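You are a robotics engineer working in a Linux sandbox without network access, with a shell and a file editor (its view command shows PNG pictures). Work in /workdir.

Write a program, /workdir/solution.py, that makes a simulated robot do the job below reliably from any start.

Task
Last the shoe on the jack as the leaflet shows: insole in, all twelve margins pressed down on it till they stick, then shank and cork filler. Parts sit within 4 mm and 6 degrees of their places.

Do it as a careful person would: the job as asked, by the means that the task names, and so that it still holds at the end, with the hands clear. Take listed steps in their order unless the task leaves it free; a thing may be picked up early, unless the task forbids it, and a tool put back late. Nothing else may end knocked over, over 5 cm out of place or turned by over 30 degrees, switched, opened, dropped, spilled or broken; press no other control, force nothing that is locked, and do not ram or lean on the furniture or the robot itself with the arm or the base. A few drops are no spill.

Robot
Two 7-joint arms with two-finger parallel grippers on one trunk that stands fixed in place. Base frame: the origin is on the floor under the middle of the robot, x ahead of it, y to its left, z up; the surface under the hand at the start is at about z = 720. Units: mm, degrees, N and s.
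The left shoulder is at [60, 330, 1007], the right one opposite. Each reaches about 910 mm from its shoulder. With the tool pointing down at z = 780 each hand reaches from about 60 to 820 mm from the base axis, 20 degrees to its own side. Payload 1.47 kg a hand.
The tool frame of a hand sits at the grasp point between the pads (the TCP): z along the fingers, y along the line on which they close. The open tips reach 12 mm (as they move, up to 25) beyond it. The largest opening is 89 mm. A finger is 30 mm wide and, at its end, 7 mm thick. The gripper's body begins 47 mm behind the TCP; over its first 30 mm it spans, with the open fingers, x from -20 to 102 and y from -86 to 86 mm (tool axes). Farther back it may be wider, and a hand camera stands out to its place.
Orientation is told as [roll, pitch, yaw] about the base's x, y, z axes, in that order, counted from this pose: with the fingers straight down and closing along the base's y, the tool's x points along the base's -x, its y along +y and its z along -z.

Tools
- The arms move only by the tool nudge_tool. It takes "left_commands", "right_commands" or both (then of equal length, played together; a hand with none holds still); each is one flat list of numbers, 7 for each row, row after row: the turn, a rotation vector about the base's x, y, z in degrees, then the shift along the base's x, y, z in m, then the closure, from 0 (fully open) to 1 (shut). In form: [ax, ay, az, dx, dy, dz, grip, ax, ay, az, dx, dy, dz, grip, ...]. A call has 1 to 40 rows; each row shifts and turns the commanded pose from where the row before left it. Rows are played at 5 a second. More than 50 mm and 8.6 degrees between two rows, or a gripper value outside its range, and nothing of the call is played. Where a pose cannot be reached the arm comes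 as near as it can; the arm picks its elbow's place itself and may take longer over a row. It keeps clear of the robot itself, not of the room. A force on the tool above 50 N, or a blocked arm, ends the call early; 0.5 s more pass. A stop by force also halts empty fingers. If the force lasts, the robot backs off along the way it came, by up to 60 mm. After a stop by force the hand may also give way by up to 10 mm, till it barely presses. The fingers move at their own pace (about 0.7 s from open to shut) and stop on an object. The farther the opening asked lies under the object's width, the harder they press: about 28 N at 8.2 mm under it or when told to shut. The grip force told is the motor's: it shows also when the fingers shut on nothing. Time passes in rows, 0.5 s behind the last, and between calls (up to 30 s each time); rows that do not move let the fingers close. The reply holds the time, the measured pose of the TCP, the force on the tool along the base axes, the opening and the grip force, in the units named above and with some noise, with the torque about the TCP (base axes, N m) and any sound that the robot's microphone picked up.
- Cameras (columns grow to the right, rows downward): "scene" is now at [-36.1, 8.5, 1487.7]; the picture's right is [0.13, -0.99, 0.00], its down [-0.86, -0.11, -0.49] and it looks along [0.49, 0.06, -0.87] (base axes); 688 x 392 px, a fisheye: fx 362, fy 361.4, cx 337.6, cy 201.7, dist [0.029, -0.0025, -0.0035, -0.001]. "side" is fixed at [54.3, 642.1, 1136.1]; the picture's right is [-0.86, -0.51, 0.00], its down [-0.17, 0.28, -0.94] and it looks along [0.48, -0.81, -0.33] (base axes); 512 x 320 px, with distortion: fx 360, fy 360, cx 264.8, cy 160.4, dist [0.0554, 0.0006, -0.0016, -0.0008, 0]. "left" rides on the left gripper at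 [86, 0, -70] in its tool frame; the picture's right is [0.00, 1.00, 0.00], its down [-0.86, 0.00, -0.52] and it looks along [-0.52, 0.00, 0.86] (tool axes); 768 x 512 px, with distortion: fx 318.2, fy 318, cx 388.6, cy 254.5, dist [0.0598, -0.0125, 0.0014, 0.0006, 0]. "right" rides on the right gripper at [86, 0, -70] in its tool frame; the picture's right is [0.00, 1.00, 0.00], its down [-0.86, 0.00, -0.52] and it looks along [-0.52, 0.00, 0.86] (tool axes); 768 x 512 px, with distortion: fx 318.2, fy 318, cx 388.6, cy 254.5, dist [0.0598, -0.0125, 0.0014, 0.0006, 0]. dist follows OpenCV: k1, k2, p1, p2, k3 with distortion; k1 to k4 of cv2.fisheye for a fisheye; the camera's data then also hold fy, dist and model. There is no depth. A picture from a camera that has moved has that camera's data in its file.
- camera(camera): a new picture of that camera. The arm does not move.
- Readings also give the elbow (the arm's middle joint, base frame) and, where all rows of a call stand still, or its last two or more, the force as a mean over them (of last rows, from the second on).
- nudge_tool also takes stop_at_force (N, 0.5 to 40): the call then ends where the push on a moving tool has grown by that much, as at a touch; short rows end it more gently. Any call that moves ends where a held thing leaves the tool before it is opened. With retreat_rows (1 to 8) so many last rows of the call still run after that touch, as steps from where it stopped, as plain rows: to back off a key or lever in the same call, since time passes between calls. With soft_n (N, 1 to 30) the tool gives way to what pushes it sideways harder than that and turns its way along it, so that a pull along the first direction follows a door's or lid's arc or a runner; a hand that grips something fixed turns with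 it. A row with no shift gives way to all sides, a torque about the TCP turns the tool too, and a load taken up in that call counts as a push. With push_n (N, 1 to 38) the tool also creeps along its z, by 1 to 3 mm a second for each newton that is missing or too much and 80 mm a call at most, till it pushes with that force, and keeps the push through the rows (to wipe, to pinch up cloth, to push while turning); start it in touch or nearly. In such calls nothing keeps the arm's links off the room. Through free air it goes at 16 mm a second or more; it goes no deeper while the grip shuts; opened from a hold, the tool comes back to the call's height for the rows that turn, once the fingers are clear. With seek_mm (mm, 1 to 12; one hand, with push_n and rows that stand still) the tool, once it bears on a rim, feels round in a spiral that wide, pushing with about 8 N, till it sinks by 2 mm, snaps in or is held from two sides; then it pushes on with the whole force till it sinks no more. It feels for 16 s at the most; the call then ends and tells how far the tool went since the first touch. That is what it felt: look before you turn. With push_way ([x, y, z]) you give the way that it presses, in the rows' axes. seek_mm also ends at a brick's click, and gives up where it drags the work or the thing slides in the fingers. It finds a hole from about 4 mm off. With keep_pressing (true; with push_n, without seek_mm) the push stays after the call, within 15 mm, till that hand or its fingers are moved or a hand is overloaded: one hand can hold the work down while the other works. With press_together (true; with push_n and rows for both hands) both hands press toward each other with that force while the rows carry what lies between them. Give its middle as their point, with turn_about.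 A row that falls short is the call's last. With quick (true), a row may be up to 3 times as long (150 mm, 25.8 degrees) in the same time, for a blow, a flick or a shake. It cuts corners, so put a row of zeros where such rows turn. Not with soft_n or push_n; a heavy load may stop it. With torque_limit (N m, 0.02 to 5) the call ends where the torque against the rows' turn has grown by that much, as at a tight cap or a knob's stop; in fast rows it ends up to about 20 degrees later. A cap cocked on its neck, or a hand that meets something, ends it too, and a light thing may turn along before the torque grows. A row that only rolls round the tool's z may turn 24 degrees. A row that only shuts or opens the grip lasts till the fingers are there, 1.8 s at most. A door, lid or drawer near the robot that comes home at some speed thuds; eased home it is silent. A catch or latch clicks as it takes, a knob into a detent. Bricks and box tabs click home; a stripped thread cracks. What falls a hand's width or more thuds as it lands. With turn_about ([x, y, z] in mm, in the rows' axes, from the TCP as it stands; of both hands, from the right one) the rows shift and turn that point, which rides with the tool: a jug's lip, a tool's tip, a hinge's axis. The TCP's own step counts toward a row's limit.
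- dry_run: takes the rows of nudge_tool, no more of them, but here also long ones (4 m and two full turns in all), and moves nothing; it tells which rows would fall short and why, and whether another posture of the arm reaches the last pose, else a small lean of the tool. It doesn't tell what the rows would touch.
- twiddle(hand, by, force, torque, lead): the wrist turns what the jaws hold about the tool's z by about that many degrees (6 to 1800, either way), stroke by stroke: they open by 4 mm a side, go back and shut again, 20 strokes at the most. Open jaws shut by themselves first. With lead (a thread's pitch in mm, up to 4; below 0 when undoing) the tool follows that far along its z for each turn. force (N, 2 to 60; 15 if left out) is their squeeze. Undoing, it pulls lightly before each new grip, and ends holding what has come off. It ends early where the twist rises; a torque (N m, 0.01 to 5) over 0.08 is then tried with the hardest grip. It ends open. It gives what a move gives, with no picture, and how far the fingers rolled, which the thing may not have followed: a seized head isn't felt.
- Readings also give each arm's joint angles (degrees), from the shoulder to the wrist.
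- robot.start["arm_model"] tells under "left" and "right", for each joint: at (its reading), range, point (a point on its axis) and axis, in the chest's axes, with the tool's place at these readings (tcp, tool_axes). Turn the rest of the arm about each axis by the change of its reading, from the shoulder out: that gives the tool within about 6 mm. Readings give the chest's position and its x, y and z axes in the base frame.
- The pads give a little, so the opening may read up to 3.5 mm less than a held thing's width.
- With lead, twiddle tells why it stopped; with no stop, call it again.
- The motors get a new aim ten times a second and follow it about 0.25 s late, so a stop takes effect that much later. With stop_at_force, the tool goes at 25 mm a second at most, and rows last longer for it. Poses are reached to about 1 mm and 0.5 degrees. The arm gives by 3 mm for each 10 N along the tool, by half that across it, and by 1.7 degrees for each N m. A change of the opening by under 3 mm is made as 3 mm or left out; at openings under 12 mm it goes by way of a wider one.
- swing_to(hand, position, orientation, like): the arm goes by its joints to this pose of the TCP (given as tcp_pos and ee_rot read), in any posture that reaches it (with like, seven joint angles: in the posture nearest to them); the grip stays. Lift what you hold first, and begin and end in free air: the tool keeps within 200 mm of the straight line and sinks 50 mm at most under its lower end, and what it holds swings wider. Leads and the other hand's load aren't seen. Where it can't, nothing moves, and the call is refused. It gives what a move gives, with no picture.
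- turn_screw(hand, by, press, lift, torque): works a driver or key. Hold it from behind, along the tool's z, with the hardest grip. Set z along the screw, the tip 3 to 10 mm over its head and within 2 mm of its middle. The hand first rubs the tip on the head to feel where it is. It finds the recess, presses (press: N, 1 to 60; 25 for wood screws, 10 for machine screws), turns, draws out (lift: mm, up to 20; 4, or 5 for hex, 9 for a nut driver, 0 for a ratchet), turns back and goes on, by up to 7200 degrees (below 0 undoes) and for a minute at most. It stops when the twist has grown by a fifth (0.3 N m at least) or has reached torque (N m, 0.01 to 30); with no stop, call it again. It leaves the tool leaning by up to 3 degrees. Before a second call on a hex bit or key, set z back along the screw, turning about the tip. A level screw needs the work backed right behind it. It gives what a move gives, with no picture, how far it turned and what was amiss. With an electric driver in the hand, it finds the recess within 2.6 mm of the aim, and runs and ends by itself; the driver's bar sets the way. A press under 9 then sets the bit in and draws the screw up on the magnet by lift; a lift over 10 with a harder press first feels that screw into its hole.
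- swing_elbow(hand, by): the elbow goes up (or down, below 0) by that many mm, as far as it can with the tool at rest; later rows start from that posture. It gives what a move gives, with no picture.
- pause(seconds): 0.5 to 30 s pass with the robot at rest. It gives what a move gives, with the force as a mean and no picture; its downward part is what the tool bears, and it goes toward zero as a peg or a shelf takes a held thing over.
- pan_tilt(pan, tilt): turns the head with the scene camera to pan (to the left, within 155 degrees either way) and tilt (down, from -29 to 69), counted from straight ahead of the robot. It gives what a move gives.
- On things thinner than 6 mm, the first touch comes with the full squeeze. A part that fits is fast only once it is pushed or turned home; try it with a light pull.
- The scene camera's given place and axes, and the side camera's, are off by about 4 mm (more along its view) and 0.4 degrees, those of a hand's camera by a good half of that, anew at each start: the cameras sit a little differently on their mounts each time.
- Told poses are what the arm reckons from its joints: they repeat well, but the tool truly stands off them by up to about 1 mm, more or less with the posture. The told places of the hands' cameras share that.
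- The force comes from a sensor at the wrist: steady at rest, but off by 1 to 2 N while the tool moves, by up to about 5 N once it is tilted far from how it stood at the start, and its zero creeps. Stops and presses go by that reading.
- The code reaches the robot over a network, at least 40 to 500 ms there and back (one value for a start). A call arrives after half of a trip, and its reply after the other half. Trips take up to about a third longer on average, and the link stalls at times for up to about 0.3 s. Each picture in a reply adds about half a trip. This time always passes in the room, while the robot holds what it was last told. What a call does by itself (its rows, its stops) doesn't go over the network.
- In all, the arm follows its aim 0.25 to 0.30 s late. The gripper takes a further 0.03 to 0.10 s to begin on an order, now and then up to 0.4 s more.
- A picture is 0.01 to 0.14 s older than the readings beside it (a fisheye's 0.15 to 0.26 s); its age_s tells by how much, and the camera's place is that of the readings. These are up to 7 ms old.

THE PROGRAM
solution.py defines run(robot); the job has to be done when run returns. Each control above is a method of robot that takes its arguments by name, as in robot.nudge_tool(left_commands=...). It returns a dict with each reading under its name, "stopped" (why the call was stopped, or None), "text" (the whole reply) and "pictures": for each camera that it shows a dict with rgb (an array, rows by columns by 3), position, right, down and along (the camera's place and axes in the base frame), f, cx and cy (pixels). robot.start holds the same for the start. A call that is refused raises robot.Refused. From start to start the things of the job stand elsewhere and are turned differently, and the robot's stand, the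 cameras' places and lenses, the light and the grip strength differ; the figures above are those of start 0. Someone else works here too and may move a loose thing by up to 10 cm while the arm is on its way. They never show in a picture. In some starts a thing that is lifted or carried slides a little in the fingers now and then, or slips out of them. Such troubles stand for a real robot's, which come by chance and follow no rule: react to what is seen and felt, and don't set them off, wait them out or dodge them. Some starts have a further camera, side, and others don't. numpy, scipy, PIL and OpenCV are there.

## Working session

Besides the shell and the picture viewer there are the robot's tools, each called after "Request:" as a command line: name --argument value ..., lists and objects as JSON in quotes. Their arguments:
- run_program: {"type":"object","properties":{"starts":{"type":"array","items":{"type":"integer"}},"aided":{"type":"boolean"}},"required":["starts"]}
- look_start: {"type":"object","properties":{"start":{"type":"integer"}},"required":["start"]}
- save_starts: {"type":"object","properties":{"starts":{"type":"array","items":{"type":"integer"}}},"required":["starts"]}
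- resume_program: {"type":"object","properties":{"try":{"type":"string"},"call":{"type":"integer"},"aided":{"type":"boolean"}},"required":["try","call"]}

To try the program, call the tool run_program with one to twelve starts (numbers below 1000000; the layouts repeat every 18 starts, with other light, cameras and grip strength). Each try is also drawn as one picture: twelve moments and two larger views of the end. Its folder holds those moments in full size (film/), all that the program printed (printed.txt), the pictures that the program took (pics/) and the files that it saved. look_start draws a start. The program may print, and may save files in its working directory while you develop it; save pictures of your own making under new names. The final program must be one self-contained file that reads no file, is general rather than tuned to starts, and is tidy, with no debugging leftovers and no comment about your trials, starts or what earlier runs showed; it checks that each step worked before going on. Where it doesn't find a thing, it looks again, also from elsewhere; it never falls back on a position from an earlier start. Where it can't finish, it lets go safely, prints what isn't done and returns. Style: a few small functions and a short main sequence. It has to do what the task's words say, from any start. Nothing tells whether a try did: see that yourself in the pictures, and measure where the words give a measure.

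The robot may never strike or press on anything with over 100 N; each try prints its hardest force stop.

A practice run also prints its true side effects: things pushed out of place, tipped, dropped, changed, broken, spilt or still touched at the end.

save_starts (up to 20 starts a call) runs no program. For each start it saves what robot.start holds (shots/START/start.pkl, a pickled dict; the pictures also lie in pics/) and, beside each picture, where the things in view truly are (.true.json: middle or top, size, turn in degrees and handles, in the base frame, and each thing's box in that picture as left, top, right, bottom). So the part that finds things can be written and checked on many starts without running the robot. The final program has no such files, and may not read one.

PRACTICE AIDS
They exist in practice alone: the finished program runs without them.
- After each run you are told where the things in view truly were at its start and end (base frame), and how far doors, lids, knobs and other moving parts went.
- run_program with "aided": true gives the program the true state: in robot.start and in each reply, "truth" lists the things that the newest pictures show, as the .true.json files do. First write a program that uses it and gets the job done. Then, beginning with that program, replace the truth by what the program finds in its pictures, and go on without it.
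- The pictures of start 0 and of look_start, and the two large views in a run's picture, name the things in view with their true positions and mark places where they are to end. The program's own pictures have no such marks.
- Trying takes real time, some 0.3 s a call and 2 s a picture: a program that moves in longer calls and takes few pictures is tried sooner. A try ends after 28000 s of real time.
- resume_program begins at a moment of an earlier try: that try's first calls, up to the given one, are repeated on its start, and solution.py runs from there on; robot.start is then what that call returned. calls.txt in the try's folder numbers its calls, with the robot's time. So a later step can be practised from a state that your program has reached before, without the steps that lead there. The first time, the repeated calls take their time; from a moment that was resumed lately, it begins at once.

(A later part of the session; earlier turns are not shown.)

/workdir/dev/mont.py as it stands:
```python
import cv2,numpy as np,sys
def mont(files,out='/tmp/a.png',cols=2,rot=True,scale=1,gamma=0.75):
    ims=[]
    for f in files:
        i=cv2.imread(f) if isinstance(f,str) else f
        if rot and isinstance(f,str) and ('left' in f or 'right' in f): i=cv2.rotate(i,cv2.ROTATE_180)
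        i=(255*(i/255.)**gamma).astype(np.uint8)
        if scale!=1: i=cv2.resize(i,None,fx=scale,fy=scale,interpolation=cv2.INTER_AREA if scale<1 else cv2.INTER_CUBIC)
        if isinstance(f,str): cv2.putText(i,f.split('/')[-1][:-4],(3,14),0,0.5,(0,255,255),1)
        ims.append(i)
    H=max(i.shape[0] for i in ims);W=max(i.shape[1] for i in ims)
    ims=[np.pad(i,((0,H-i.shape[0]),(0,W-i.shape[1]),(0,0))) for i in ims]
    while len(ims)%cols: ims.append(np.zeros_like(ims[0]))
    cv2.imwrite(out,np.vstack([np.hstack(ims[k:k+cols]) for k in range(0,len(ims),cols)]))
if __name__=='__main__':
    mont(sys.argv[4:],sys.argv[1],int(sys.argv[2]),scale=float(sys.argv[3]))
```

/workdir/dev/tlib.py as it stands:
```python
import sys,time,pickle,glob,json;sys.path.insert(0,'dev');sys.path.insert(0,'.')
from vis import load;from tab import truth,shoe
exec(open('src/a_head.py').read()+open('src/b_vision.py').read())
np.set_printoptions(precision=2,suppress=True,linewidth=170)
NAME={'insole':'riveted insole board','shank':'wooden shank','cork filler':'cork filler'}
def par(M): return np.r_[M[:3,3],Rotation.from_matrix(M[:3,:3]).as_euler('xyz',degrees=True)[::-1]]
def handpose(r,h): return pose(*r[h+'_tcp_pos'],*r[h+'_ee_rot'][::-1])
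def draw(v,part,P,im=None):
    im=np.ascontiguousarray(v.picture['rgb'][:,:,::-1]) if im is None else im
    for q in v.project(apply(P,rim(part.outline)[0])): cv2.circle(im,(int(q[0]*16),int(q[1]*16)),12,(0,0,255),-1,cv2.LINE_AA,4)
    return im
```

```bash
cd /workdir; cat src/c_motion.py src/d_task.py
```

```text
# ---------------------------------------------------------------- motion

class Unfinished(Exception):
    """A step that could not be done."""


def finger_length(opening):
    """How far the fingertips reach beyond the TCP."""
    return np.interp(opening, [0, 17, 35, 53, 71, OPEN], [25, 25.3, 24.4, 22.3, 18.4, 12])


class Hand:
    def __init__(self, robot, side):
        self.robot, self.side, self.reading = robot, side, robot.start
        self.sign = 1 if side == 'left' else -1
        self.shoulder = np.array([60, 330 * self.sign])
        self.opening = OPEN
        self.mount, self.table_colour, self.shoe = np.eye(4), None, None

    def read(self, name):
        return self.reading[f'{self.side}_{name}']

    def frame(self):
        return pose(*self.read('tcp_pos'), *self.read('ee_rot')[::-1])

    def coordinates(self, frame):
        """Position, yaw, pitch and roll, with the yaw within the range that the wrist can turn."""
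        roll, pitch, yaw = Rotation.from_matrix(frame[:3, :3]).as_euler('xyz', degrees=True)
        middle = 105 * self.sign
        return np.r_[frame[:3, 3], middle + wrap(yaw - middle), pitch, roll]

    def rows(self, targets, step, turn):
        rows, here = [], self.frame()
        for target in targets:
            start, end = self.coordinates(here), self.coordinates(target)
            count = max(np.linalg.norm((end - start)[:3]) / step, abs(end - start)[3:].sum() / turn, 1)
            for point in np.linspace(start, end, int(np.ceil(count)) + 1)[1:]:
                there = pose(*point)
                rotation = Rotation.from_matrix(there[:3, :3] @ here[:3, :3].T).as_rotvec(degrees=True)
                rows.append([*rotation, *(there - here)[:3, 3] / 1000])
                here = there
        return rows

    def commands(self, rows):
        return {f'{self.side}_commands': [float(v) for row in rows for v in (*row, 1 - self.opening / OPEN)]}

    def reaches(self, *targets):
        return 'every row is in reach' in self.robot.dry_run(**self.commands(self.rows(targets, 2000, 100)))

    def move(self, *targets, step=45, rest=0, **options):
        """Go through the targets by step mm a row, then stand for rest rows. False if stopped."""
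        rows = self.rows(targets, step, 8) + [[0] * 6] * rest
        for first in range(0, len(rows), 40):
            self.reading = self.robot.nudge_tool(**self.commands(rows[first:first + 40]), **options)
            if self.reading['stopped']:
                return False
        return True

    def travel(self, target, step=45):
        """Go up, across above the shoe, and down to the target."""
        here = self.frame()
        height = max(here[2, 3], target[2, 3], TRAVEL_HEIGHT)
        return self.move(at_height(here, height), at_height(target, height), target, step=step)

    def feel(self, target, step=4, force=4):
        """Go slowly to the target; False if something is touched on the way."""
        return self.move(target, step=step, stop_at_force=force)

    def grip(self, opening):
        self.opening = min(max(opening, 0), OPEN)
        self.move(rest=2)

    def press(self, force):
        """Press down for a while; the height of the shut fingertips' middle."""
        self.move(rest=10, push_n=force, push_way=[0, 0, -1])
        return apply(self.frame(), [0, 0, -finger_length(0)])[2]

    def park(self):
        home = pose(330, 350 * self.sign, 1060)
        if np.linalg.norm((self.frame() - home)[:3, 3]) > 10:
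            self.travel(home)

    def view(self):
        return View(self.robot.camera(camera=self.side)['pictures'][self.side], self.mount)

    def look_from(self, spot, height, yaw=0):
        """A view with the camera right above the spot and the TCP at that height."""
        yaw = self.sign * max(self.sign * wrap(yaw), -20)
        self.opening = OPEN
        self.travel(pose(*spot[:2], height, yaw) @ pose(x=86))
        return self.view()

    def likeness(self, view, part):
        return view.likeness(part, self.table_colour)

    def calibrate(self, shoe):
        """Learn the camera's mount and the table's colour from pictures beside the shoe."""
        for along in (-60, 0, -120):
            view = self.look_from(apply(shoe, [along, 110 * self.sign, 0]), LOOK_HEIGHT)
            mount, share = fit_mount(view.picture, self.frame())
            if share > 0.6:
                self.mount, self.table_colour = mount, view.table_colour()
                return
        raise Unfinished(f'the {self.side} camera does not show its fingers')


# ---------------------------------------------------------------- finding things

class Bench:
    """The robot's hands and what is known of the shoe."""

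    def __init__(self, robot):
        self.robot = robot
        self.hands = [Hand(robot, 'left'), Hand(robot, 'right')]
        self.shoe = None
        self.shoe_top = HINGE + 23

    def use(self, hand):
        """Make way for this hand."""
        for other in self.hands:
            if other is not hand:
                other.park()
        return hand

    def hands_by_distance(self, frame):
        """The hand on the side of the shoe where the frame lies comes first."""
        return self.hands if (np.linalg.inv(self.shoe) @ frame)[1, 3] > 20 else self.hands[::-1]

    def overview(self, part, centre, height, radius):
        """Where the head's camera sees the part, roughly."""
        for hand in self.hands:
            hand.park()
        view = View(self.robot.camera(camera='scene')['pictures']['scene'])
        likeness = view.likeness(part, view.table_colour())
        return search(view, likeness, part, centre, height, radius)


def measure_last(hand, rough):
    """The last's pose as this hand sees it, or None."""
    hand.calibrate(rough)
    view = hand.look_from(apply(rough, [-110, 0, 0]), LOOK_HEIGHT, heading(rough))
    score, guess = search(view, hand.likeness(view, LAST), LAST, rough[:2, 3], LAST_TOP, 60)
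    if score < 0.3:
        return None
    view = hand.look_from(apply(guess, [-132, 0, 0]), 960, heading(guess))
    found, share = fit_part(view, hand.likeness(view, LAST), LAST, guess, (4, 4, .01, 3, .01, .01))
    return found if share > 0.45 else None


def find_shoe(bench):
    for pan in (None, 0, -25, 25):
        if pan is not None:
            bench.robot.pan_tilt(pan=pan, tilt=55)
        score, rough = bench.overview(LAST, (500, 0), LAST_TOP, 400)
        if score < 0.25:
            continue
        for hand in bench.hands[::-1]:
            bench.shoe = hand.shoe = measure_last(bench.use(hand), rough)
        if all(hand.shoe is not None for hand in bench.hands):
            return
    raise Unfinished('the last was not found')


def recognise(hand, view, part, centre):
    """The part's pose in a view from above, on whichever level it lies, or None."""
    likeness = hand.likeness(view, part)
    best, best_share = None, 0.55
    for level in (REST_BATTENS, TABLE_TOP, HINGE):
        score, guess = search(view, likeness, part, centre, level + part.thickness, 200)
        if score > 0.2:
            found, share = fit_part(view, likeness, part, guess, (4, 4, 4, 4, 2, 2), (8, 4, 3, 2))
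            if share > best_share:
                best, best_share = found, share
        if best_share > 0.9:
            break
    return best


def locate(bench, part, near=None):
    """Look for the part where it was last, where the head sees it, then round the jack."""
    def places():
        if near is not None:
            yield near
        yield bench.overview(part, bench.shoe[:2, 3], REST_BATTENS + part.thickness, 330)[1]
        for along in (0, -170, 120):
            for across in (-130, 130):
                yield bench.shoe @ pose(along, across)

    for place in places():
        hand = bench.use(bench.hands_by_distance(place)[0])
        outward = bench.shoe[:2, 1] * 35 * hand.sign
        view = hand.look_from(place[:2, 3] + outward - [100, 0], LOOK_HEIGHT)
        found = recognise(hand, view, part, place[:2, 3])
        if found is not None:
            if part is SHANK and abs(wrap(heading(found) - heading(bench.shoe))) > 90:
                return found @ pose(yaw=180)
            return found
    raise Unfinished(f'the {part.name} was not found')


def refit(hand, part, guess, spread=(3, 3, 2, 3, 2, 2)):
    """The part's pose from a new picture if it still lies about there, else None."""
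    view = hand.view()
    found, share = fit_part(view, hand.likeness(view, part), part, guess, spread)
    return found if share > 0.35 else None


def offset(frame, place):
    """How far the frame is from the place: sideways, upward and in heading."""
    error = np.linalg.inv(place) @ frame
    return np.linalg.norm(error[:2, 3]), error[2, 3], abs(heading(error))


# ---------------------------------------------------------------- picking and placing

def grip_frame(part, turn):
    """The hand's frame in the part's, for a grip from the heel (turn 0) or from the toe (180)."""
    x, y, depth, yaw, width = part.grip
    return pose(x, y, finger_length(width) - depth, yaw + turn)


def clearance(bench, frame, opening):
    """The gap between the shoe's outline and those parts of the gripper that go below its top."""
    knuckle = np.interp(opening, [8, 30, 64, OPEN], [56, 65, 78.5, 86])
    corners = [(-9, knuckle, 40), (9, knuckle, 40), (-37, 52, 47), (37, 52, 47), (-105, 22, 65),
               (60, 35, 80), (-15, opening / 2 + 8, -25), (15, opening / 2 + 8, -25)]
    points = apply(frame, [(x, y * side, z) for x, y, z in corners for side in (-1, 1)])
    low = apply(np.linalg.inv(bench.shoe), points[points[:, 2] < bench.shoe_top])
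    return min((-cv2.pointPolygonTest(np.float32(SOLE), (x, y), True) for x, y, _ in low), default=99)


def choose_grip(bench, part, found, place):
    """A hand and a grip with which both the part and its place are in reach."""
    for hand in bench.hands_by_distance(found):
        bench.use(hand)
        for lean in (0, -12):
            for turn in (0, 180):
                grip = grip_frame(part, turn)
                pick, put = found @ grip, place @ grip
                if hand.reaches(*(frame @ pose(yaw=-4 * hand.sign) for frame in (
                        at_height(pick, TRAVEL_HEIGHT), pick, at_height(put, TRAVEL_HEIGHT), put))):
                    return hand, grip
    raise Unfinished(f'the {part.name} is out of reach')


def drag(hand, spot, shift, force):
    """Set the shut fingertips on the spot and slide what lies there by the shift."""
    touch = spot @ pose(z=finger_length(0))
    hand.opening = 0
    hand.travel(at_height(touch, TRAVEL_HEIGHT))
    if hand.feel(raised(touch, 6)) and not hand.feel(raised(touch, -5), step=1, force=2):
        hand.press(force)
        hand.move(pose(*shift) @ hand.frame(), step=3, push_n=force, push_way=[0, 0, -1])
    hand.move(at_height(hand.frame(), TRAVEL_HEIGHT), step=25)


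def make_room(bench, hand, part, found, grip):
    """Slide the part away from the jack if the gripper would not fit; the distance slid."""
    needed, limit = (11, 28) if part is INSOLE else (8, 35)
    away = bench.shoe[:3, 1] * np.sign((np.linalg.inv(bench.shoe) @ found)[1, 3])
    gaps = [clearance(bench, pose(*away * d) @ found @ grip, part.grip[4] + 7) for d in range(limit)]
    if gaps[0] >= needed - 3 or found[2, 3] > LAST_TOP - 10:
        return 0
    distance = next((d for d, gap in enumerate(gaps) if gap >= needed + 2), limit)
    spot = pose(*found[:3, 3], heading(found @ grip))
    if part is INSOLE:
        spot = pose(*apply(found, [-15, -12, 0]), heading(spot))
    elif abs(found[2, 3] - part.thickness - REST_BATTENS) < 5:
        spot = pose(*apply(found, [74 if part is SHANK else -74, 0, 0])[:2], REST_BOARD, heading(spot))
    drag(hand, spot, away * (distance + 2), 8 if spot[2, 3] == REST_BOARD else 3)
    return distance


def pick(bench, part, place, near=None):
    """Take the part; the hand, and the part's pose in that hand."""
    slid = 0
    for _ in range(6):
        near = found = locate(bench, part, near)
        if tilt(found) < 5:
            found = pose(*found[:3, 3], heading(found))
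        hand, grip = choose_grip(bench, part, found, place)
        if slid < 20:
            distance = make_room(bench, hand, part, found, grip)
            slid += distance
            if distance:
                continue
        width = part.grip[4]
        hand.opening = width + 7
        hand.travel(at_height(found @ grip, TRAVEL_HEIGHT))
        seen = refit(hand, part, found) if hand.feel(raised(found @ grip, 25), step=5) else None
        if seen is None or offset(seen, found)[0] > 6:
            continue
        if tilt(seen) < 5:
            seen = pose(*seen[:3, 3], heading(seen))
        if not hand.feel(seen @ grip, step=2, force=3):
            if offset(hand.frame(), seen @ grip)[1] > 3:
                continue
        hand.grip(width - 9)
        hand.move(raised(hand.frame(), 20), step=5)
        if abs(hand.read('gripper_width') - width) < 4:
            held = refit(hand, part, hand.frame() @ np.linalg.inv(grip))
            if held is not None:
                return hand, np.linalg.inv(hand.frame()) @ held
        hand.feel(raised(seen @ grip, 1), step=2)
        hand.grip(width + 7)
    raise Unfinished(f'the {part.name} could not be picked up')


def put(hand, part, held, place, heights):
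    """Bring the held part down over its place and let it go; False if it was lost on the way."""
    width = part.grip[4]
    hand.travel(at_height(place @ np.linalg.inv(held), TRAVEL_HEIGHT), step=25)
    for height in heights:
        if hand.read('gripper_width') < width - 5:
            return False
        seen = refit(hand, part, hand.frame() @ held)
        if seen is not None:
            held = np.linalg.inv(hand.frame()) @ seen
        if not hand.feel(raised(place @ np.linalg.inv(held), height), step=4 if height > heights[-1] else 1, force=2):
            break
    hand.grip(width + 6)
    hand.move(at_height(hand.frame(), TRAVEL_HEIGHT), step=15)
    return True


# ---------------------------------------------------------------- the job

def insert_insole(bench):
    place = bench.shoe @ pose(z=INSOLE.thickness)
    near = None
    for _ in range(4):
        hand, held = pick(bench, INSOLE, place, near)
        if put(hand, INSOLE, held, place, (35, 12)):
            hand.look_from(apply(place, [-132, 0, 0]), 960, heading(place))
            seen = refit(hand, INSOLE, place)
            if seen is not None and offset(seen, place)[0] < 3.5 and tilt(seen) < 4:
                return seen
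        near = hand.frame()
    raise Unfinished('the insole is not seated')


def fold(hand, margin):
    """Sweep one margin inward with the shut fingertips and press it onto the insole."""
    shoe, hinge = hand.shoe, hinge_frame(hand.shoe, margin)
    across = wrap(heading(hinge) - heading(shoe), 180)
    yaw = heading(shoe) + (across if abs(across) < 45 else 0)
    yaw = hand.sign * max(hand.sign * yaw, -20)
    toward = hinge[:2, 3] - hand.shoulder
    axis = np.array([toward[1], -toward[0], 0]) / np.linalg.norm(toward)
    for lean in (0, 8, 14, 20, 26):
        tool = pose(yaw=yaw)
        tool[:3, :3] = Rotation.from_rotvec(axis * lean, degrees=True).as_matrix() @ tool[:3, :3]
        corners = apply(tool, [(x, y, -finger_length(0)) for x in (-15, 15) for y in (-7, 7)])
        contact = np.average(corners, 0, np.exp(corners[:, 2].min() - corners[:, 2]))
        outside = -17 - ((corners - contact) @ hinge[:3, 1]).max()
        path = [pose(*apply(hinge, [0, n, h]) - contact) @ tool
                for n, h in ((outside, 35), (outside, 12), (outside + 17, 12), (9, 6), (9, 35))]
        if hand.reaches(pose(*-12 * np.cross(axis, [0, 0, 1])) @ path[0], *path):
            break
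    else:
        return False
    hand.opening = 0
    hand.move(raised(hand.frame(), max(path[0][2, 3] - hand.frame()[2, 3], 0)), path[0])
    if hand.move(*path[1:4], step=5, stop_at_force=8):
        hand.press(10)
    hand.move(path[4], step=15)
    return True


def standing_margins(hand, shoe, margins):
    """The margins beside which the insole still shows."""
    middle = np.mean([x for x, _, _ in margins.values()])
    view = hand.look_from(apply(shoe, [max(middle - 70, -132), 0, 0]), 930, heading(shoe))
    likeness = hand.likeness(view, INSOLE)
    patch = np.array([[(t, n, 3) for t in range(-6, 7, 2)] for n in range(8, 13)])
    shown = {name: sample(likeness, view.project(apply(hinge_frame(shoe, margin), patch))).mean()
             for name, margin in margins.items()}
    return [name for name in margins if shown[name] > 0.15]


def hinge_frame(shoe, margin):
    return shoe @ pose(*margin[:2], HINGE - LAST_TOP, margin[2])


def last_margins(bench):
    for margins in MARGINS:
        standing = list(margins)
        for _ in range(3):
            for name in standing:
                if not any(fold(bench.use(hand), margins[name]) for hand in bench.hands[::-1]):
                    raise Unfinished(f'the {name} margin is out of reach')
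            standing = standing_margins(bench.use(bench.hands[1]), bench.hands[1].shoe, margins)
            if not standing:
                break
        else:
            raise Unfinished(f'margins that do not stick: {", ".join(standing)}')
    bench.shoe_top = HINGE + 4


def find_rivets(bench, insole):
    """The seated insole's pose, measured afresh by its rivets."""
    hand = bench.use(bench.hands[1])
    for along in (-90, -110, -75):
        view = hand.look_from(apply(insole, [along, 0, 0]), 890, heading(insole))
        found, share = fit_part(view, hand.likeness(view, INSOLE), INSOLE._replace(outline=None),
                                insole, (2, 2, .01, .4, .01, .01), (10, 5, 3, 2))
        if share > 0.5:
            return found
    raise Unfinished('the rivets were not found')


def lay_filler(bench, part, place):
    near = None
    for _ in range(4):
        hand, held = pick(bench, part, place, near)
        if put(hand, part, held, place, (12, 0)):
            hand.grip(0)
            touch = pose(*place[:3, 3], heading(hand.frame())) @ pose(z=finger_length(0))
            hand.feel(raised(touch, 8))
            hand.feel(raised(touch, -3), step=1, force=1.5)
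            hand.press(4)
            hand.look_from(apply(place, [-48, 0, 0]), 920, heading(place))
            seen = refit(hand, part, place)
            if seen is not None and offset(seen, place)[0] < 2.5 and offset(seen, place)[2] < 3 and tilt(seen) < 3:
                return
        near = hand.frame()
    raise Unfinished(f'the {part.name} is not in its place')


def run(robot):
    bench = Bench(robot)
    try:
        find_shoe(bench)
        insole = insert_insole(bench)
        last_margins(bench)
        insole = find_rivets(bench, at_height(pose(*insole[:3, 3], heading(insole)), LAST_TOP + INSOLE.thickness))
        lay_filler(bench, SHANK, insole @ pose(*SHANK_PLACE))
        lay_filler(bench, CORK, bench.hands[1].shoe @ pose(z=INSOLE.thickness) @ pose(*CORK_PLACE))
    except Unfinished as reason:
        print('Not done:', reason)
    for hand in bench.hands:
        hand.park()
```

```bash
cd /workdir; cat dev/hook.py; cat dev/sum.sh; cat dev/ov.py; for s in 7 13; do echo == $s; cat runs/019_start$s/log.txt | cut -c1-220; done; ls runs/019_start7 runs/019_start7/film
```

```text
# ================= dev hook
import pickle as _pk
np.set_printoptions(precision=1,suppress=True,linewidth=200)
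_NAME={'insole':'riveted insole board','shank':'wooden shank','cork filler':'cork filler'}
_S=dict(all={},n=0,truth={},t=0,fits=[])
def _par(M): return np.r_[M[:3,3],Rotation.from_matrix(M[:3,:3]).as_euler('xyz',degrees=True)[::-1]]
class _R:
    def __init__(s,r): s._r=r; s.start=r.start; s.Refused=r.Refused
    def __getattr__(s,k):
        f=getattr(s._r,k)
        def g(**kw):
            _S['n']+=1;r=f(**kw)
            if k=='camera': _S['pic']=_S['n'];_S['k']=_S.get('k',-1)+1
            if r.get('truth'): _S['truth']={t['name']:t for t in r['truth']};_S.setdefault('all',{}).update(_S['truth'])
            if k=='nudge_tool':
                h='left' if 'left_commands' in kw else 'right';_S['t']=r['t']
                if r['stopped'] or ('push_n' in kw and (kw['push_n']!=10 or abs(r[h+'_wrist_force'][2]-10)>2.5 or abs(r[h+'_ee_rot'][1])>2)) or 'sound' in r['text'].lower() or 'heard' in r['text'].lower():
                    ex=[l[:90] for l in r['text'].split('\n') if not l.startswith(('t:','left','right','chest','head','stop'))]
                    print(' ',_S['n'],'t',r['t'],h,r[h+'_tcp_pos'],r[h+'_ee_rot'],'F',r[h+'_wrist_force'],'w',r[h+'_gripper_width'],(r['stopped'] or '').replace('the force on the tool changed by as much as','touch'+' '*99)[11:110].strip(),ex or '')
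            return r
        return g
def _wrap(name,show):
    f=globals()[name]
    def g(*a,**k):
        r=f(*a,**k);show(r,*a,**k);return r
    globals()[name]=g
def _fit(r,view,like,part,guess,*a):
    P,s=r;t=_S['truth'].get(_NAME.get(part.name));e=''
    if t:
        top=t['centre'][2]+(-0.3 if part.name=='insole' else 2)
        e=f"err {_par(np.linalg.inv(pose(*t['centre'][:2],top,t['yaw']))@P)[:4]} tilt {t['tilt']}"
    print(_S['n'],'fit',part.name,_par(P),'share %.2f'%s,e)
    _S['fits'].append(dict(pic=_S['pic'],k=_S['k'],part=part.name,rivets=part.outline is None,frame=view.frame,guess=guess,P=P,share=s,truth=_S['truth'],args=a))
_wrap('fit_part',_fit)
_wrap('fit_mount',lambda r,*a:print(_S['n'],'mount',_par(r[0]),round(r[1],2)))
_wrap('search',lambda r,v,l,p,c,h,*a:print(_S['n'],'search',p.name,h,round(r[0],2),_par(r[1])[[0,1,3]]))
_wrap('make_room',lambda r,b,h,p,f,g:print(_S['n'],'room',p.name,round(clearance(b,f@g,p.grip[4]+7),1),'slid',r))
_wrap('choose_grip',lambda r,*a:print(_S['n'],'grip',r[0].side,_par(r[1])))
_wrap('pick',lambda r,b,p,*a:print(_S['n'],'picked',p.name,'w',r[0].read('gripper_width'),_par(r[1])))
_wrap('put',lambda r,h,p,held,place,*a:print(_S['n'],'put',p.name,r,'place',_par(place)))
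_wrap('standing_margins',lambda r,*a:print(_S['n'],'standing',r,{k[10:-7]:v['now'] for k,v in _S['truth'].items() if 'now' in v and k[10:-7] in a[2]}))
def _end(robot):
    T={t['name']:t for t in robot.camera(camera='scene').get('truth',[])};T={**_S['all'],**T}
    A,B=[],[]
    for g in MARGINS:
        for n,m in g.items():
            t=T.get(f'jack shoe {n} margin')
            if t: A.append(complex(m[0],29 if n=='inner waist' else m[1]));B.append(complex(*t['pivot'][:2]))
    if not A: return
    A=np.array(A);B=np.array(B);r=((B-B.mean())*np.conj(A-A.mean())).sum();y=45*round(np.degrees(np.angle(r))/45);r=np.exp(1j*np.radians(y));c=B.mean()-r*A.mean()
    o=[]
    for n,p in(('riveted insole board',0),('wooden shank',-37-2j),('cork filler',72.8-.3j)):
        t=T[n];e=(complex(*t['centre'][:2])-c)/r-p;o.append('%s(%.1f,%.1f z%d y%d t%d)'%(n[:1],e.real,e.imag,t['centre'][2],t['yaw']-y,t['tilt']))
    print('END t%d'%_S['t'],*o,'up',[k[10:-7] for k,t in T.items() if t.get('now',0)>2 and 'margin' in k])
_run=run
def run(robot):
    import sys,io,contextlib
    with open('log.txt','w') as f,contextlib.redirect_stdout(f):
        try: _run(_R(robot));_end(robot)
        finally: _pk.dump(_S['fits'],open('fits.pkl','wb'))
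    print([l for l in open('log.txt') if 'Not done' in l])
#!/bin/bash
# summary of the last run_program call (or run prefix $1)
cd /workdir; p=${1:-$(ls runs | tail -1 | cut -c1-3)}
for d in $(ls -d runs/${p}_* | sort -t't' -k3 -n); do echo "$(basename $d) picks $(grep -c ' picked ' $d/log.txt) grips $(grep -c ' grip ' $d/log.txt) $(grep -h ' room ' $d/log.txt | awk '$NF>0{printf "%s:%s ",$3,$NF}') $(grep -h 'END\|Not done' $d/log.txt | tr '\n' ' ') $(grep -h Error $d/printed.txt)"; done
exec(open('dev/tlib.py').read())
from mont import mont
def fits(run):
    F=pickle.load(open(f'runs/{run}/fits.pkl','rb'));pics=[f for f in sorted(glob.glob(f'runs/{run}/pics/*.png')) if '/000_' not in f]
    for f in F: f['file']=pics[f['k']]
    return F
def viewof(f):
    v=View(load(f['file']));v.frame=f['frame'];return v
PARTS={p.name:p for p in(LAST,INSOLE,SHANK,CORK)}
if __name__=='__main__':
    F=fits(sys.argv[1]);ims=[]
    for n in sys.argv[3:]:
        f=[f for f in F if f['pic']<=int(n)][-1];v=viewof(f);im=draw(v,PARTS[f['part']],f['P'])
        for d in PARTS[f['part']].dots:
            q=v.project(apply(f['P'],d[:3]));cv2.drawMarker(im,(int(q[0]+.5),int(q[1]+.5)),(255,0,0),0,7)
        im=cv2.rotate(im,cv2.ROTATE_180);cv2.putText(im,f['file'][-13:],(3,14),0,.5,(0,255,255));ims.append(im)
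    mont(ims,cols=2,scale=float(sys.argv[2]))
== 7
3 search last 834 0.79 [634. -28. -48.]
5 mount [ 0.1 -2.2 -1.3 -0.1  0.   0.4] 0.9
7 search last 834 0.77 [628. -28. -44.]
9 fit last [626.7 -25.7 834.  -45.7  -0.   -0. ] share 0.83 
12 mount [-2.2 -0.8 -1.   0.4  0.3  0.2] 0.87
  13 t 23.5 left [669.1, 108.4, 1055.8] [-1.3, 1.4, -5.0] F [3.8, 1.0, 0.2] w 82.7 row 5 (left hand): the force on the tool passed its limit at 59 N (the readings are from after the 
14 search last 834 0.76 [628. -26. -44.]
  15 t 28.1 left [656.3, 105.0, 1055.4] [-1.5, 2.0, -6.6] F [2.8, 1.8, -0.3] w 83.2 row 4 (left hand): the force on the tool passed its limit at 79 N (the readings are from after the 
16 fit last [627.2 -23.9 834.  -45.4   0.    0. ] share 0.69 
  17 t 30.5 left [598.3, 158.9, 1068.9] [1.5, 1.4, -0.3] F [-0.2, 1.8, 3.1] w 88.9 row 5 (left hand): the force on the tool passed its limit at 58 N (the readings are from after the 
19 search insole 753.4 0.79 [729.2 108.1 -32. ]
22 search insole 753.4 0.86 [727.2 108.1 -32. ]
22 fit insole [729.7 107.5 750.5 -30.8   0.    0.2] share 0.91 err [-1.4 -0.3 -3.2 -0.8] tilt 0
24 grip left [-26.   -4.7  16.1 177.    0.    0. ]
24 room insole 52.9 slid 0
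28 fit insole [731.7 108.5 751.7 -30.7  -0.5   0.3] share 0.70 err [-0.1  1.7 -2.  -0.7] tilt 0
32 fit insole [733.  109.2 771.5 -30.9  -0.5  -0. ] share 0.69 err [-0.2  2.4 -2.2 -0.9] tilt 0
32 picked insole w 56.1 [ -26.6   -6.9  -17.  -177.1   -0.6   -0. ]
34 fit insole [626.3 -23.8 907.3 -45.4  -0.2  -0.2] share 0.70 err [ 0.   1.8 -2.4 -0.4] tilt 0
36 fit insole [627.5 -23.8 872.2 -45.5  -0.1   0.1] share 0.71 err [ 0.2  1.9 -2.5 -0.5] tilt 0
  37 t 75.3 left [605.5, -7.7, 870.7] [-0.2, -0.9, 131.7] F [0.2, 0.2, 0.3] w 56.1 row 22 (left hand): touch 
39 put insole True place [627.2 -23.9 837.4 -45.4   0.    0. ]
42 fit insole [626.1 -25.5 832.2 -45.8  -0.8   2. ] share 0.71 err [-0.3  0.5 -5.5 -0.8] tilt 0
  48 t 98.7 right [729.1, -124.5, 865.0] [7.3, -3.8, -46.0] F [-2.1, -2.5, 10.1] w 0.0  
63 standing [] {'toe tip': 0.5, 'outer toe': 0.5, 'inner toe': 0.5}
  69 t 133.3 right [698.1, -45.2, 865.5] [12.8, -6.9, -35.9] F [-2.1, -3.4, 10.0] w 0.0  
  80 t 153.6 right [632.7, -2.4, 864.6] [7.7, -2.1, -41.8] F [-1.9, -3.1, 9.2] w 0.0  
88 standing [] {'inner ball': 0.5, 'outer ball': 0.5, 'inner waist': 0.5, 'outer waist': 0.5}
  106 t 197.0 right [565.8, 73.1, 865.5] [12.2, -7.5, -19.2] F [-0.6, -3.9, 10.6] w 0.0  
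120 standing [] {'inner quarter': 0.6, 'outer quarter': 0.5, 'inner heel corner': 0.5, 'outer heel corner': 0.5, 'heel back': 0.5}
122 fit insole [626.3 -24.4 837.4 -45.7  -0.    0. ] share 0.75 err [-0.9  1.4 -0.3 -0.7] tilt 0
124 search shank 754 0.59 [ 473.2 -103.9  164. ]
126 search shank 754 0.74 [473.2 -99.9 164. ]
126 fit shank [ 474.3 -102.   752.5  162.9   -1.6   -3.3] share 0.94 err [ -0.4  -1.1  -1.5 178.9] tilt 0
127 grip right [ 0.   0.  20.8  0.   0.   0. ]
127 room shank 69.6 slid 0
130 fit shank [ 474.8 -101.2  753.7  -16.4    0.1    0. ] share 0.97 err [-0.1 -0.3 -0.3 -0.4] tilt 0
134 fit shank [ 475.5 -100.6  772.7  -16.4   -0.1   -0.9] share 0.79 err [ 0.6 -0.4 -1.3 -0.4] tilt 0
134 picked shank w 16.1 [  1.    0.  -22.6  -0.1   0.   -0.6]
136 fit shank [598.3   0.5 902.8 -45.9  -0.1  -1.3] share 0.76 err [ 0.6 -0.1 -1.2  0.1] tilt 1
138 fit shank [598.8  -0.7 853.8 -45.3  -0.1   0.7] share 0.78 err [ 0.3  0.8 -0.2 -0.3] tilt 3
141 put shank True place [598.1  -0.2 841.4 -45.7  -0.    0. ]
  144 t 272.6 right [598.6, 0.4, 865.2] [0.0, -0.2, -45.8] F [0.5, 0.1, 0.4] w 0.0 row 10 (right hand): touch 
  145 t 275.4 right [598.6, 0.5, 865.1] [0.1, -0.1, -45.7] F [-0.7, -1.5, 4.6] w 0.0  
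148 fit shank [598.2  -0.1 840.9 -45.8   0.1  -0.3] share 0.96 err [ 0.2  0.1 -0.1  0.2] tilt 0
150 search cork filler 754 0.79 [ 615.2 -145.9  -20. ]
152 search cork filler 754 0.8 [ 613.2 -141.9  -20. ]
152 fit cork filler [ 615.6 -145.2  749.8  -17.1    1.     2.6] share 0.99 err [ 0.2 -2.3 -4.2 -1.1] tilt 0
153 grip right [-7.   0.  18.5  3.   0.   0. ]
  156 t 296.1 right [545.4, -123.9, 766.5] [0.1, 0.2, -14.0] F [0.2, -0.3, 0.1] w 0.0 row 7 (right hand): touch 
  157 t 298.9 right [545.5, -123.8, 766.4] [0.1, 0.0, -14.1] F [-2.2, -2.6, 7.1] w 0.0  
  158 t 301.6 right [528.9, -140.8, 766.4] [0.7, -0.2, -14.1] F [4.6, 3.2, 7.3] w 0.0  
159 room cork filler -14.2 slid 25
161 search cork filler 754 0.81 [ 597.6 -157.2  -16. ]
161 fit cork filler [ 599.3 -156.4  754.1  -13.7    1.9   -1.1] share 0.98 err [-0.6 -0.6  0.1  0.3] tilt 0
162 grip right [-7.   0.  18.5  3.   0.   0. ]
165 fit cork filler [ 601.5 -156.2  753.3  -14.2    1.1    1.1] share 0.97 err [ 1.5  0.2 -0.7 -0.2] tilt 0
169 fit cork filler [ 602.8 -156.4  773.5  -14.4    1.3   -0.3] share 0.86 err [ 1.8  0.1 -0.5 -0.4] tilt 0
169 picked cork filler w 47.3 [  8.6   0.2 -18.2  -3.4   1.4  -0.3]
171 fit cork filler [677.2 -79.  905.8 -45.5  -0.3   2.1] share 0.83 err [ 3.   0.1 -1.2 -0.5] tilt 1
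173 fit cork filler [676.1 -77.5 854.8 -45.7  -0.1  -1.7] share 0.85 err [ 2.5  0.4 -1.2 -0.7] tilt 2
  174 t 336.3 right [670.0, -71.8, 863.7] [-0.9, -1.0, -42.5] F [0.5, -0.6, 0.4] w 47.3 row 12 (right hand): touch 
176 put cork filler True place [676.6 -78.3 841.4 -45.7  -0.   -0. ]
  179 t 347.8 right [675.9, -77.7, 865.2] [0.1, 0.1, -42.5] F [0.0, 0.1, -0.1] w 0.0 row 11 (right hand): touch 
  180 t 350.6 right [675.9, -77.7, 865.2] [0.2, 0.1, -42.6] F [-1.1, -1.0, 4.0] w 0.0  
183 fit cork filler [673.8 -78.3 841.2 -48.2  -0.1   2.1] share 0.98 err [-0.6  0.3  0.2 -0.2] tilt 0
185 search cork filler 754 0.54 [709.  -99.6 108. ]
185 fit cork filler [706.9 -96.9 761.4 106.2   3.9  -0.4] share 0.51 err [ 35.3  12.5 -79.6 154.2] tilt 0
185 search cork filler 724 0.52 [ 723.  -111.6  104. ]
185 fit cork filler [ 720.4 -107.5  730.   103.1    3.1   -0.4] share 0.52 err [  52.2   15.4 -111.   151.1] tilt 0
185 search cork filler 841 0.83 [673.  -77.6 -48. ]
185 fit cork filler [673.7 -78.2 841.1 -48.2  -1.    1.8] share 0.99 err [-0.8  0.3  0.1 -0.2] tilt 0
186 grip right [-7.   0.  18.5  3.   0.   0. ]
186 room cork filler -12.8 slid 0
189 fit cork filler [675.  -79.1 840.6 -48.2   1.   -0.2] share 0.96 err [ 0.8  0.6 -0.4 -0.2] tilt 0
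  190 t 366.0 right [669.7, -74.3, 862.2] [0.0, 0.1, -45.3] F [0.3, -0.6, 0.2] w 54.8 row 13 (right hand): touch 
192 search cork filler 754 0.58 [ 713.7 -104.2  108. ]
192 fit cork filler [ 712.5 -103.6  760.4  107.3    4.3   -0.9] share 0.52 err [ 44.   12.1 -80.6 155.3] tilt 0
192 search cork filler 724 0.54 [ 727.7 -116.2  108. ]
192 fit cork filler [ 726.3 -114.7  732.3  105.1    5.    -0.7] share 0.50 err [  61.5   14.9 -108.7  153.1] tilt 0
192 search cork filler 841 0.83 [673.7 -78.2 -48. ]
192 fit cork filler [673.8 -78.7 841.  -48.3   0.8  -0.4] share 1.00 err [-0.4  0.1  0.  -0.3] tilt 0
193 grip right [-7.   0.  18.5  3.   0.   0. ]
193 room cork filler -13.0 slid 0
196 fit cork filler [674.9 -79.  840.7 -48.2   1.   -0. ] share 0.96 err [ 0.6  0.7 -0.3 -0.2] tilt 0
  197 t 378.9 right [670.6, -74.3, 862.1] [0.0, 0.1, -44.9] F [0.4, 0.2, 0.1] w 54.8 row 13 (right hand): touch 
  200 t 384.9 right [670.6, -74.1, 865.1] [0.0, -0.1, -45.0] F [0.3, -0.1, 0.6] w 37.6 row 12 (right hand): touch 
203 search cork filler 754 0.58 [709.8 -96.7 108. ]
203 fit cork filler [707.2 -94.2 760.5 107.3   4.2  -1.3] share 0.53 err [ 41.4  12.8 -80.5 155.3] tilt 0
203 search cork filler 724 0.55 [ 723.8 -108.7  104. ]
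203 fit cork filler [ 720.  -104.2  733.6  104.8    5.2   -1.1] share 0.57 err [  57.4   15.6 -107.4  152.8] tilt 0
203 search cork filler 841 0.84 [669.8 -70.7 -48. ]
203 fit cork filler [670.2 -71.7 840.1 -48.6   0.5   0.3] share 1.00 err [-0.   0.4 -0.9 -0.6] tilt 0
204 grip right [-7.   0.  18.5  3.   0.   0. ]
204 room cork filler -11.1 slid 0
207 fit cork filler [671.2 -72.4 840.5 -48.5   0.9   0.1] share 0.98 err [ 1.1  0.6 -0.5 -0.5] tilt 0
  208 t 400.1 right [665.9, -67.3, 862.0] [0.0, -0.1, -45.5] F [0.4, -0.6, 0.3] w 53.7 row 12 (right hand): touch 
  210 t 403.9 right [666.2, -70.8, 874.1] [-0.4, 0.3, -45.4] F [-0.2, -1.4, 0.3] w 38.5 row 3 (right hand): the held thing left the tool; the commanded pose is now the measured one 
  211 t 405.4 right [665.2, -70.7, 871.0] [-0.4, 0.3, -45.3] F [-1.0, -2.7, -0.1] w 38.5 row 4 (right hand): touch 
214 search cork filler 754 0.58 [710.2 -97.7 108. ]
214 fit cork filler [707.4 -95.9 760.4 107.    4.4  -1.2] share 0.55 err [ 43.4  12.5 -80.6 155. ] tilt 0
214 search cork filler 724 0.55 [ 724.2 -109.7  108. ]
214 fit cork filler [ 720.3 -106.1  733.8  104.9    5.1   -1.3] share 0.55 err [  59.7   15.3 -107.2  152.9] tilt 0
214 search cork filler 841 0.84 [668.2 -69.7 -48. ]
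214 fit cork filler [669.2 -71.6 840.2 -48.6   0.8   1.3] share 1.00 err [-0.1  0.4 -0.8 -0.6] tilt 0
215 grip right [-7.   0.  18.5  3.   0.   0. ]
215 room cork filler -11.7 slid 0
218 fit cork filler [670.1 -72.1 840.4 -48.4   1.1  -0.1] share 0.97 err [ 0.8  0.7 -0.6 -0.4] tilt 0
  219 t 419.7 right [665.3, -65.9, 862.1] [0.0, 0.0, -45.3] F [0.6, -0.3, 0.2] w 54.8 row 13 (right hand): touch 
221 search cork filler 754 0.58 [709.2 -99.6 108. ]
221 fit cork filler [708.  -97.2 758.8 107.3   4.2  -1.2] share 0.53 err [ 44.9  12.1 -82.2 155.3] tilt 0
221 search cork filler 724 0.55 [ 725.2 -113.6  104. ]
221 fit cork filler [ 722.1 -108.7  730.1  105.     5.2   -1. ] share 0.52 err [  62.8   14.9 -110.9  153. ] tilt 0
221 search cork filler 841 0.83 [667.2 -69.6 -48. ]
221 fit cork filler [669.1 -71.7 840.5 -48.4   1.2   0.5] share 1.00 err [-0.2  0.3 -0.5 -0.4] tilt 0
222 grip right [-7.   0.  18.5  3.   0.   0. ]
222 room cork filler -11.8 slid 0
225 fit cork filler [670.  -72.1 840.5 -48.6   1.2   1. ] share 0.98 err [ 0.8  0.7 -0.5 -0.6] tilt 0
  226 t 432.7 right [665.2, -67.1, 861.9] [0.0, 0.0, -45.8] F [0.6, 0.1, 0.2] w 53.7 row 13 (right hand): touch 
  228 t 435.9 right [664.8, -70.0, 875.2] [-0.6, 0.0, -45.6] F [-0.7, -1.7, 0.0] w 38.1 row 3 (right hand): the held thing left the tool; the commanded pose is now the measured one 
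  229 t 437.5 right [664.8, -70.4, 871.7] [-0.7, 0.0, -45.6] F [-1.9, -3.4, 0.3] w 38.5 row 4 (right hand): touch 
232 search cork filler 754 0.58 [709.1 -97.7 108. ]
232 fit cork filler [705.8 -93.8 760.5 109.4   4.1  -1.4] share 0.53 err [ 44.   11.4 -80.5 155.4] tilt 0
232 search cork filler 724 0.56 [ 723.1 -107.7  108. ]
232 fit cork filler [ 719.1 -104.2  732.9  107.3    5.2   -1.4] share 0.57 err [  60.9   13.7 -108.1  153.3] tilt 0
232 search cork filler 841 0.84 [667.1 -69.7 -48. ]
232 fit cork filler [667.5 -69.9 840.7 -46.2   1.2   1.9] share 1.00 err [ 0.3  0.4 -0.3 -0.2] tilt 0
233 grip right [-7.   0.  18.5  3.   0.   0. ]
233 room cork filler -11.4 slid 0
236 fit cork filler [668.6 -70.4 840.5 -46.2   1.1   0.5] share 0.98 err [ 1.4  0.9 -0.5 -0.2] tilt 0
  237 t 452.1 right [663.5, -65.6, 862.1] [0.1, -0.1, -43.3] F [0.9, -0.5, 0.4] w 53.9 row 13 (right hand): touch 
Not done: the cork filler could not be picked up
END t453 r(-3.5,-1.1 z838 y-1 t0) w(-4.7,-0.5 z839 y-1 t0) c(-14.0,-2.2 z839 y-1 t0) up []
== 13
3 search last 834 0.79 [418. -26.   0.]
5 mount [ 0.2 -0.4  3.1 -0.2 -0.1  0.1] 0.98
7 search last 834 0.67 [410. -26.   0.]
9 fit last [412.4 -25.  834.   -0.4   0.    0. ] share 0.72 
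12 mount [ 0.8 -0.2  1.8 -0.1  0.2 -0. ] 0.81
14 search last 834 0.75 [412. -24.   0.]
16 fit last [412.1 -25.3 834.   -0.5  -0.    0. ] share 0.70 
18 search insole 753.4 0.85 [376.1  64.7  -4. ]
20 search insole 753.4 0.81 [372.1  64.7  -4. ]
20 fit insole [371.8  64.8 753.   -3.1   0.   -0.3] share 0.89 err [-0.3  0.8 -0.7 -0.1] tilt 0
20 search insole 723.4 0.62 [374.1  60.7  -4. ]
20 fit insole [371.8  64.8 752.3  -3.1  -0.3  -0.2] share 0.90 err [-0.2  0.8 -1.4 -0.1] tilt 0
21 grip left [-26.   -4.7  16.1  -3.    0.    0. ]
  23 t 51.0 left [356.5, 53.3, 818.2] [-0.3, -0.1, -6.2] F [-0.1, 0.0, 0.7] w 0.0 row 29 (left hand): touch 
24 room insole -19.1 slid 28
26 search insole 753.4 0.83 [371.8  64.8  -4. ]
26 fit insole [372.   64.7 752.8  -3.1   0.    0. ] share 0.90 err [-0.   0.7 -0.9 -0.1] tilt 0
27 grip left [-26.   -4.7  16.1  -3.    0.    0. ]
  29 t 64.4 left [345.5, 62.0, 827.7] [-0.2, 0.1, -6.3] F [0.3, -0.4, -0.3] w 62.9 row 22 (left hand): touch 
31 search insole 753.4 0.83 [372.   64.7  -4. ]
31 fit insole [371.9  64.7 752.7  -3.1  -0.1  -0.3] share 0.90 err [-0.2  0.7 -1.  -0.1] tilt 0
31 search insole 723.4 0.63 [370.   60.7  -4. ]
31 fit insole [371.8  64.7 752.2  -3.1  -0.2  -0.4] share 0.90 err [-0.2  0.7 -1.5 -0.1] tilt 0
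31 search insole 840.4 0.48 [344.   80.7   0. ]
31 fit insole [341.3  82.2 834.2  -2.3   4.9  -0.1] share 0.24 err [-31.6  16.5  80.5   0.7] tilt 0
32 grip left [-26.   -4.7  16.1  -3.    0.    0. ]
  34 t 76.5 left [345.4, 61.2, 809.5] [-0.2, 0.0, -6.0] F [-0.5, 0.3, 0.2] w 62.9 row 26 (left hand): touch 
36 search insole 753.4 0.84 [371.9  64.7  -4. ]
36 fit insole [372.   64.9 752.7  -3.1  -0.1   0.1] share 0.92 err [-0.   0.9 -1.  -0.1] tilt 0
37 grip left [-26.   -4.7  16.1  -3.    0.    0. ]
  39 t 87.5 left [345.1, 61.4, 826.0] [-0.1, -0.1, -6.1] F [0.1, -0.2, 0.0] w 62.9 row 22 (left hand): touch 
41 search insole 753.4 0.84 [372.   64.9  -4. ]
41 fit insole [372.1  64.8 752.7  -3.1  -0.1   0.1] share 0.90 err [ 0.1  0.8 -1.  -0.1] tilt 0
41 search insole 723.4 0.64 [370.   60.9  -4. ]
41 fit insole [372.2  64.7 752.   -3.1  -0.3  -0.1] share 0.90 err [ 0.2  0.7 -1.7 -0.1] tilt 0
42 grip left [-26.   -4.7  16.1  -3.    0.    0. ]
  44 t 99.6 left [346.2, 61.5, 809.1] [-0.1, 0.1, -6.2] F [0.4, -0.1, -0.2] w 62.9 row 26 (left hand): touch 
46 search insole 753.4 0.82 [372.2  64.7  -4. ]
46 fit insole [371.8  64.9 752.5  -3.1  -0.2  -0.3] share 0.92 err [-0.3  0.9 -1.2 -0.1] tilt 0
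47 grip left [-26.   -4.7  16.1  -3.    0.    0. ]
  49 t 111.7 left [345.5, 62.0, 805.4] [-0.2, -0.2, -6.1] F [-0.3, -0.3, -0.4] w 62.9 row 26 (left hand): touch 
Not done: the insole could not be picked up
END t115 r(-40.5,89.0 z754 y-3 t0) w(-113.5,-174.0 z752 y-6 t0) c(-77.3,-191.7 z752 y-6 t0) up ['outer waist', 'outer ball', 'outer quarter', 'outer heel corner', 'outer toe', 'heel back', 'inner waist', 'inner heel corn
runs/019_start7:
calls.txt
film
film.png
fits.pkl
log.txt
pics
printed.txt
solution.py

runs/019_start7/film:
00_0s.png
01_21s.png
02_40s.png
03_75s.png
04_103s.png
05_131s.png
06_171s.png
07_213s.png
08_258s.png
09_316s.png
10_395s.png
11_454s.png
```

```bash
cd /workdir; sed -n 1,20p runs/019_start7/calls.txt | cut -c1-260; cat runs/019_start7/printed.txt | head -20; python3 - <<'E'
import sys; sys.path.insert(0,'dev')
from PIL import Image
a=Image.open('runs/019_start7/film/01_21s.png');print(a.size)
E
```

```text
1 2.8 s nudge_tool
2 4.8 s nudge_tool
3 5.0 s camera
4 10.1 s nudge_tool
5 10.3 s camera
6 13.4 s nudge_tool
7 13.7 s camera
8 16.3 s nudge_tool
9 16.5 s camera
10 18.3 s nudge_tool
11 21.5 s nudge_tool
12 21.7 s camera
13 23.5 s nudge_tool
14 23.8 s camera
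15 28.1 s nudge_tool
16 28.3 s camera
17 30.5 s nudge_tool
18 33.6 s nudge_tool
19 33.9 s camera
20 36.5 s nudge_tool
['Not done: the cork filler could not be picked up\n']
(640, 400)
```

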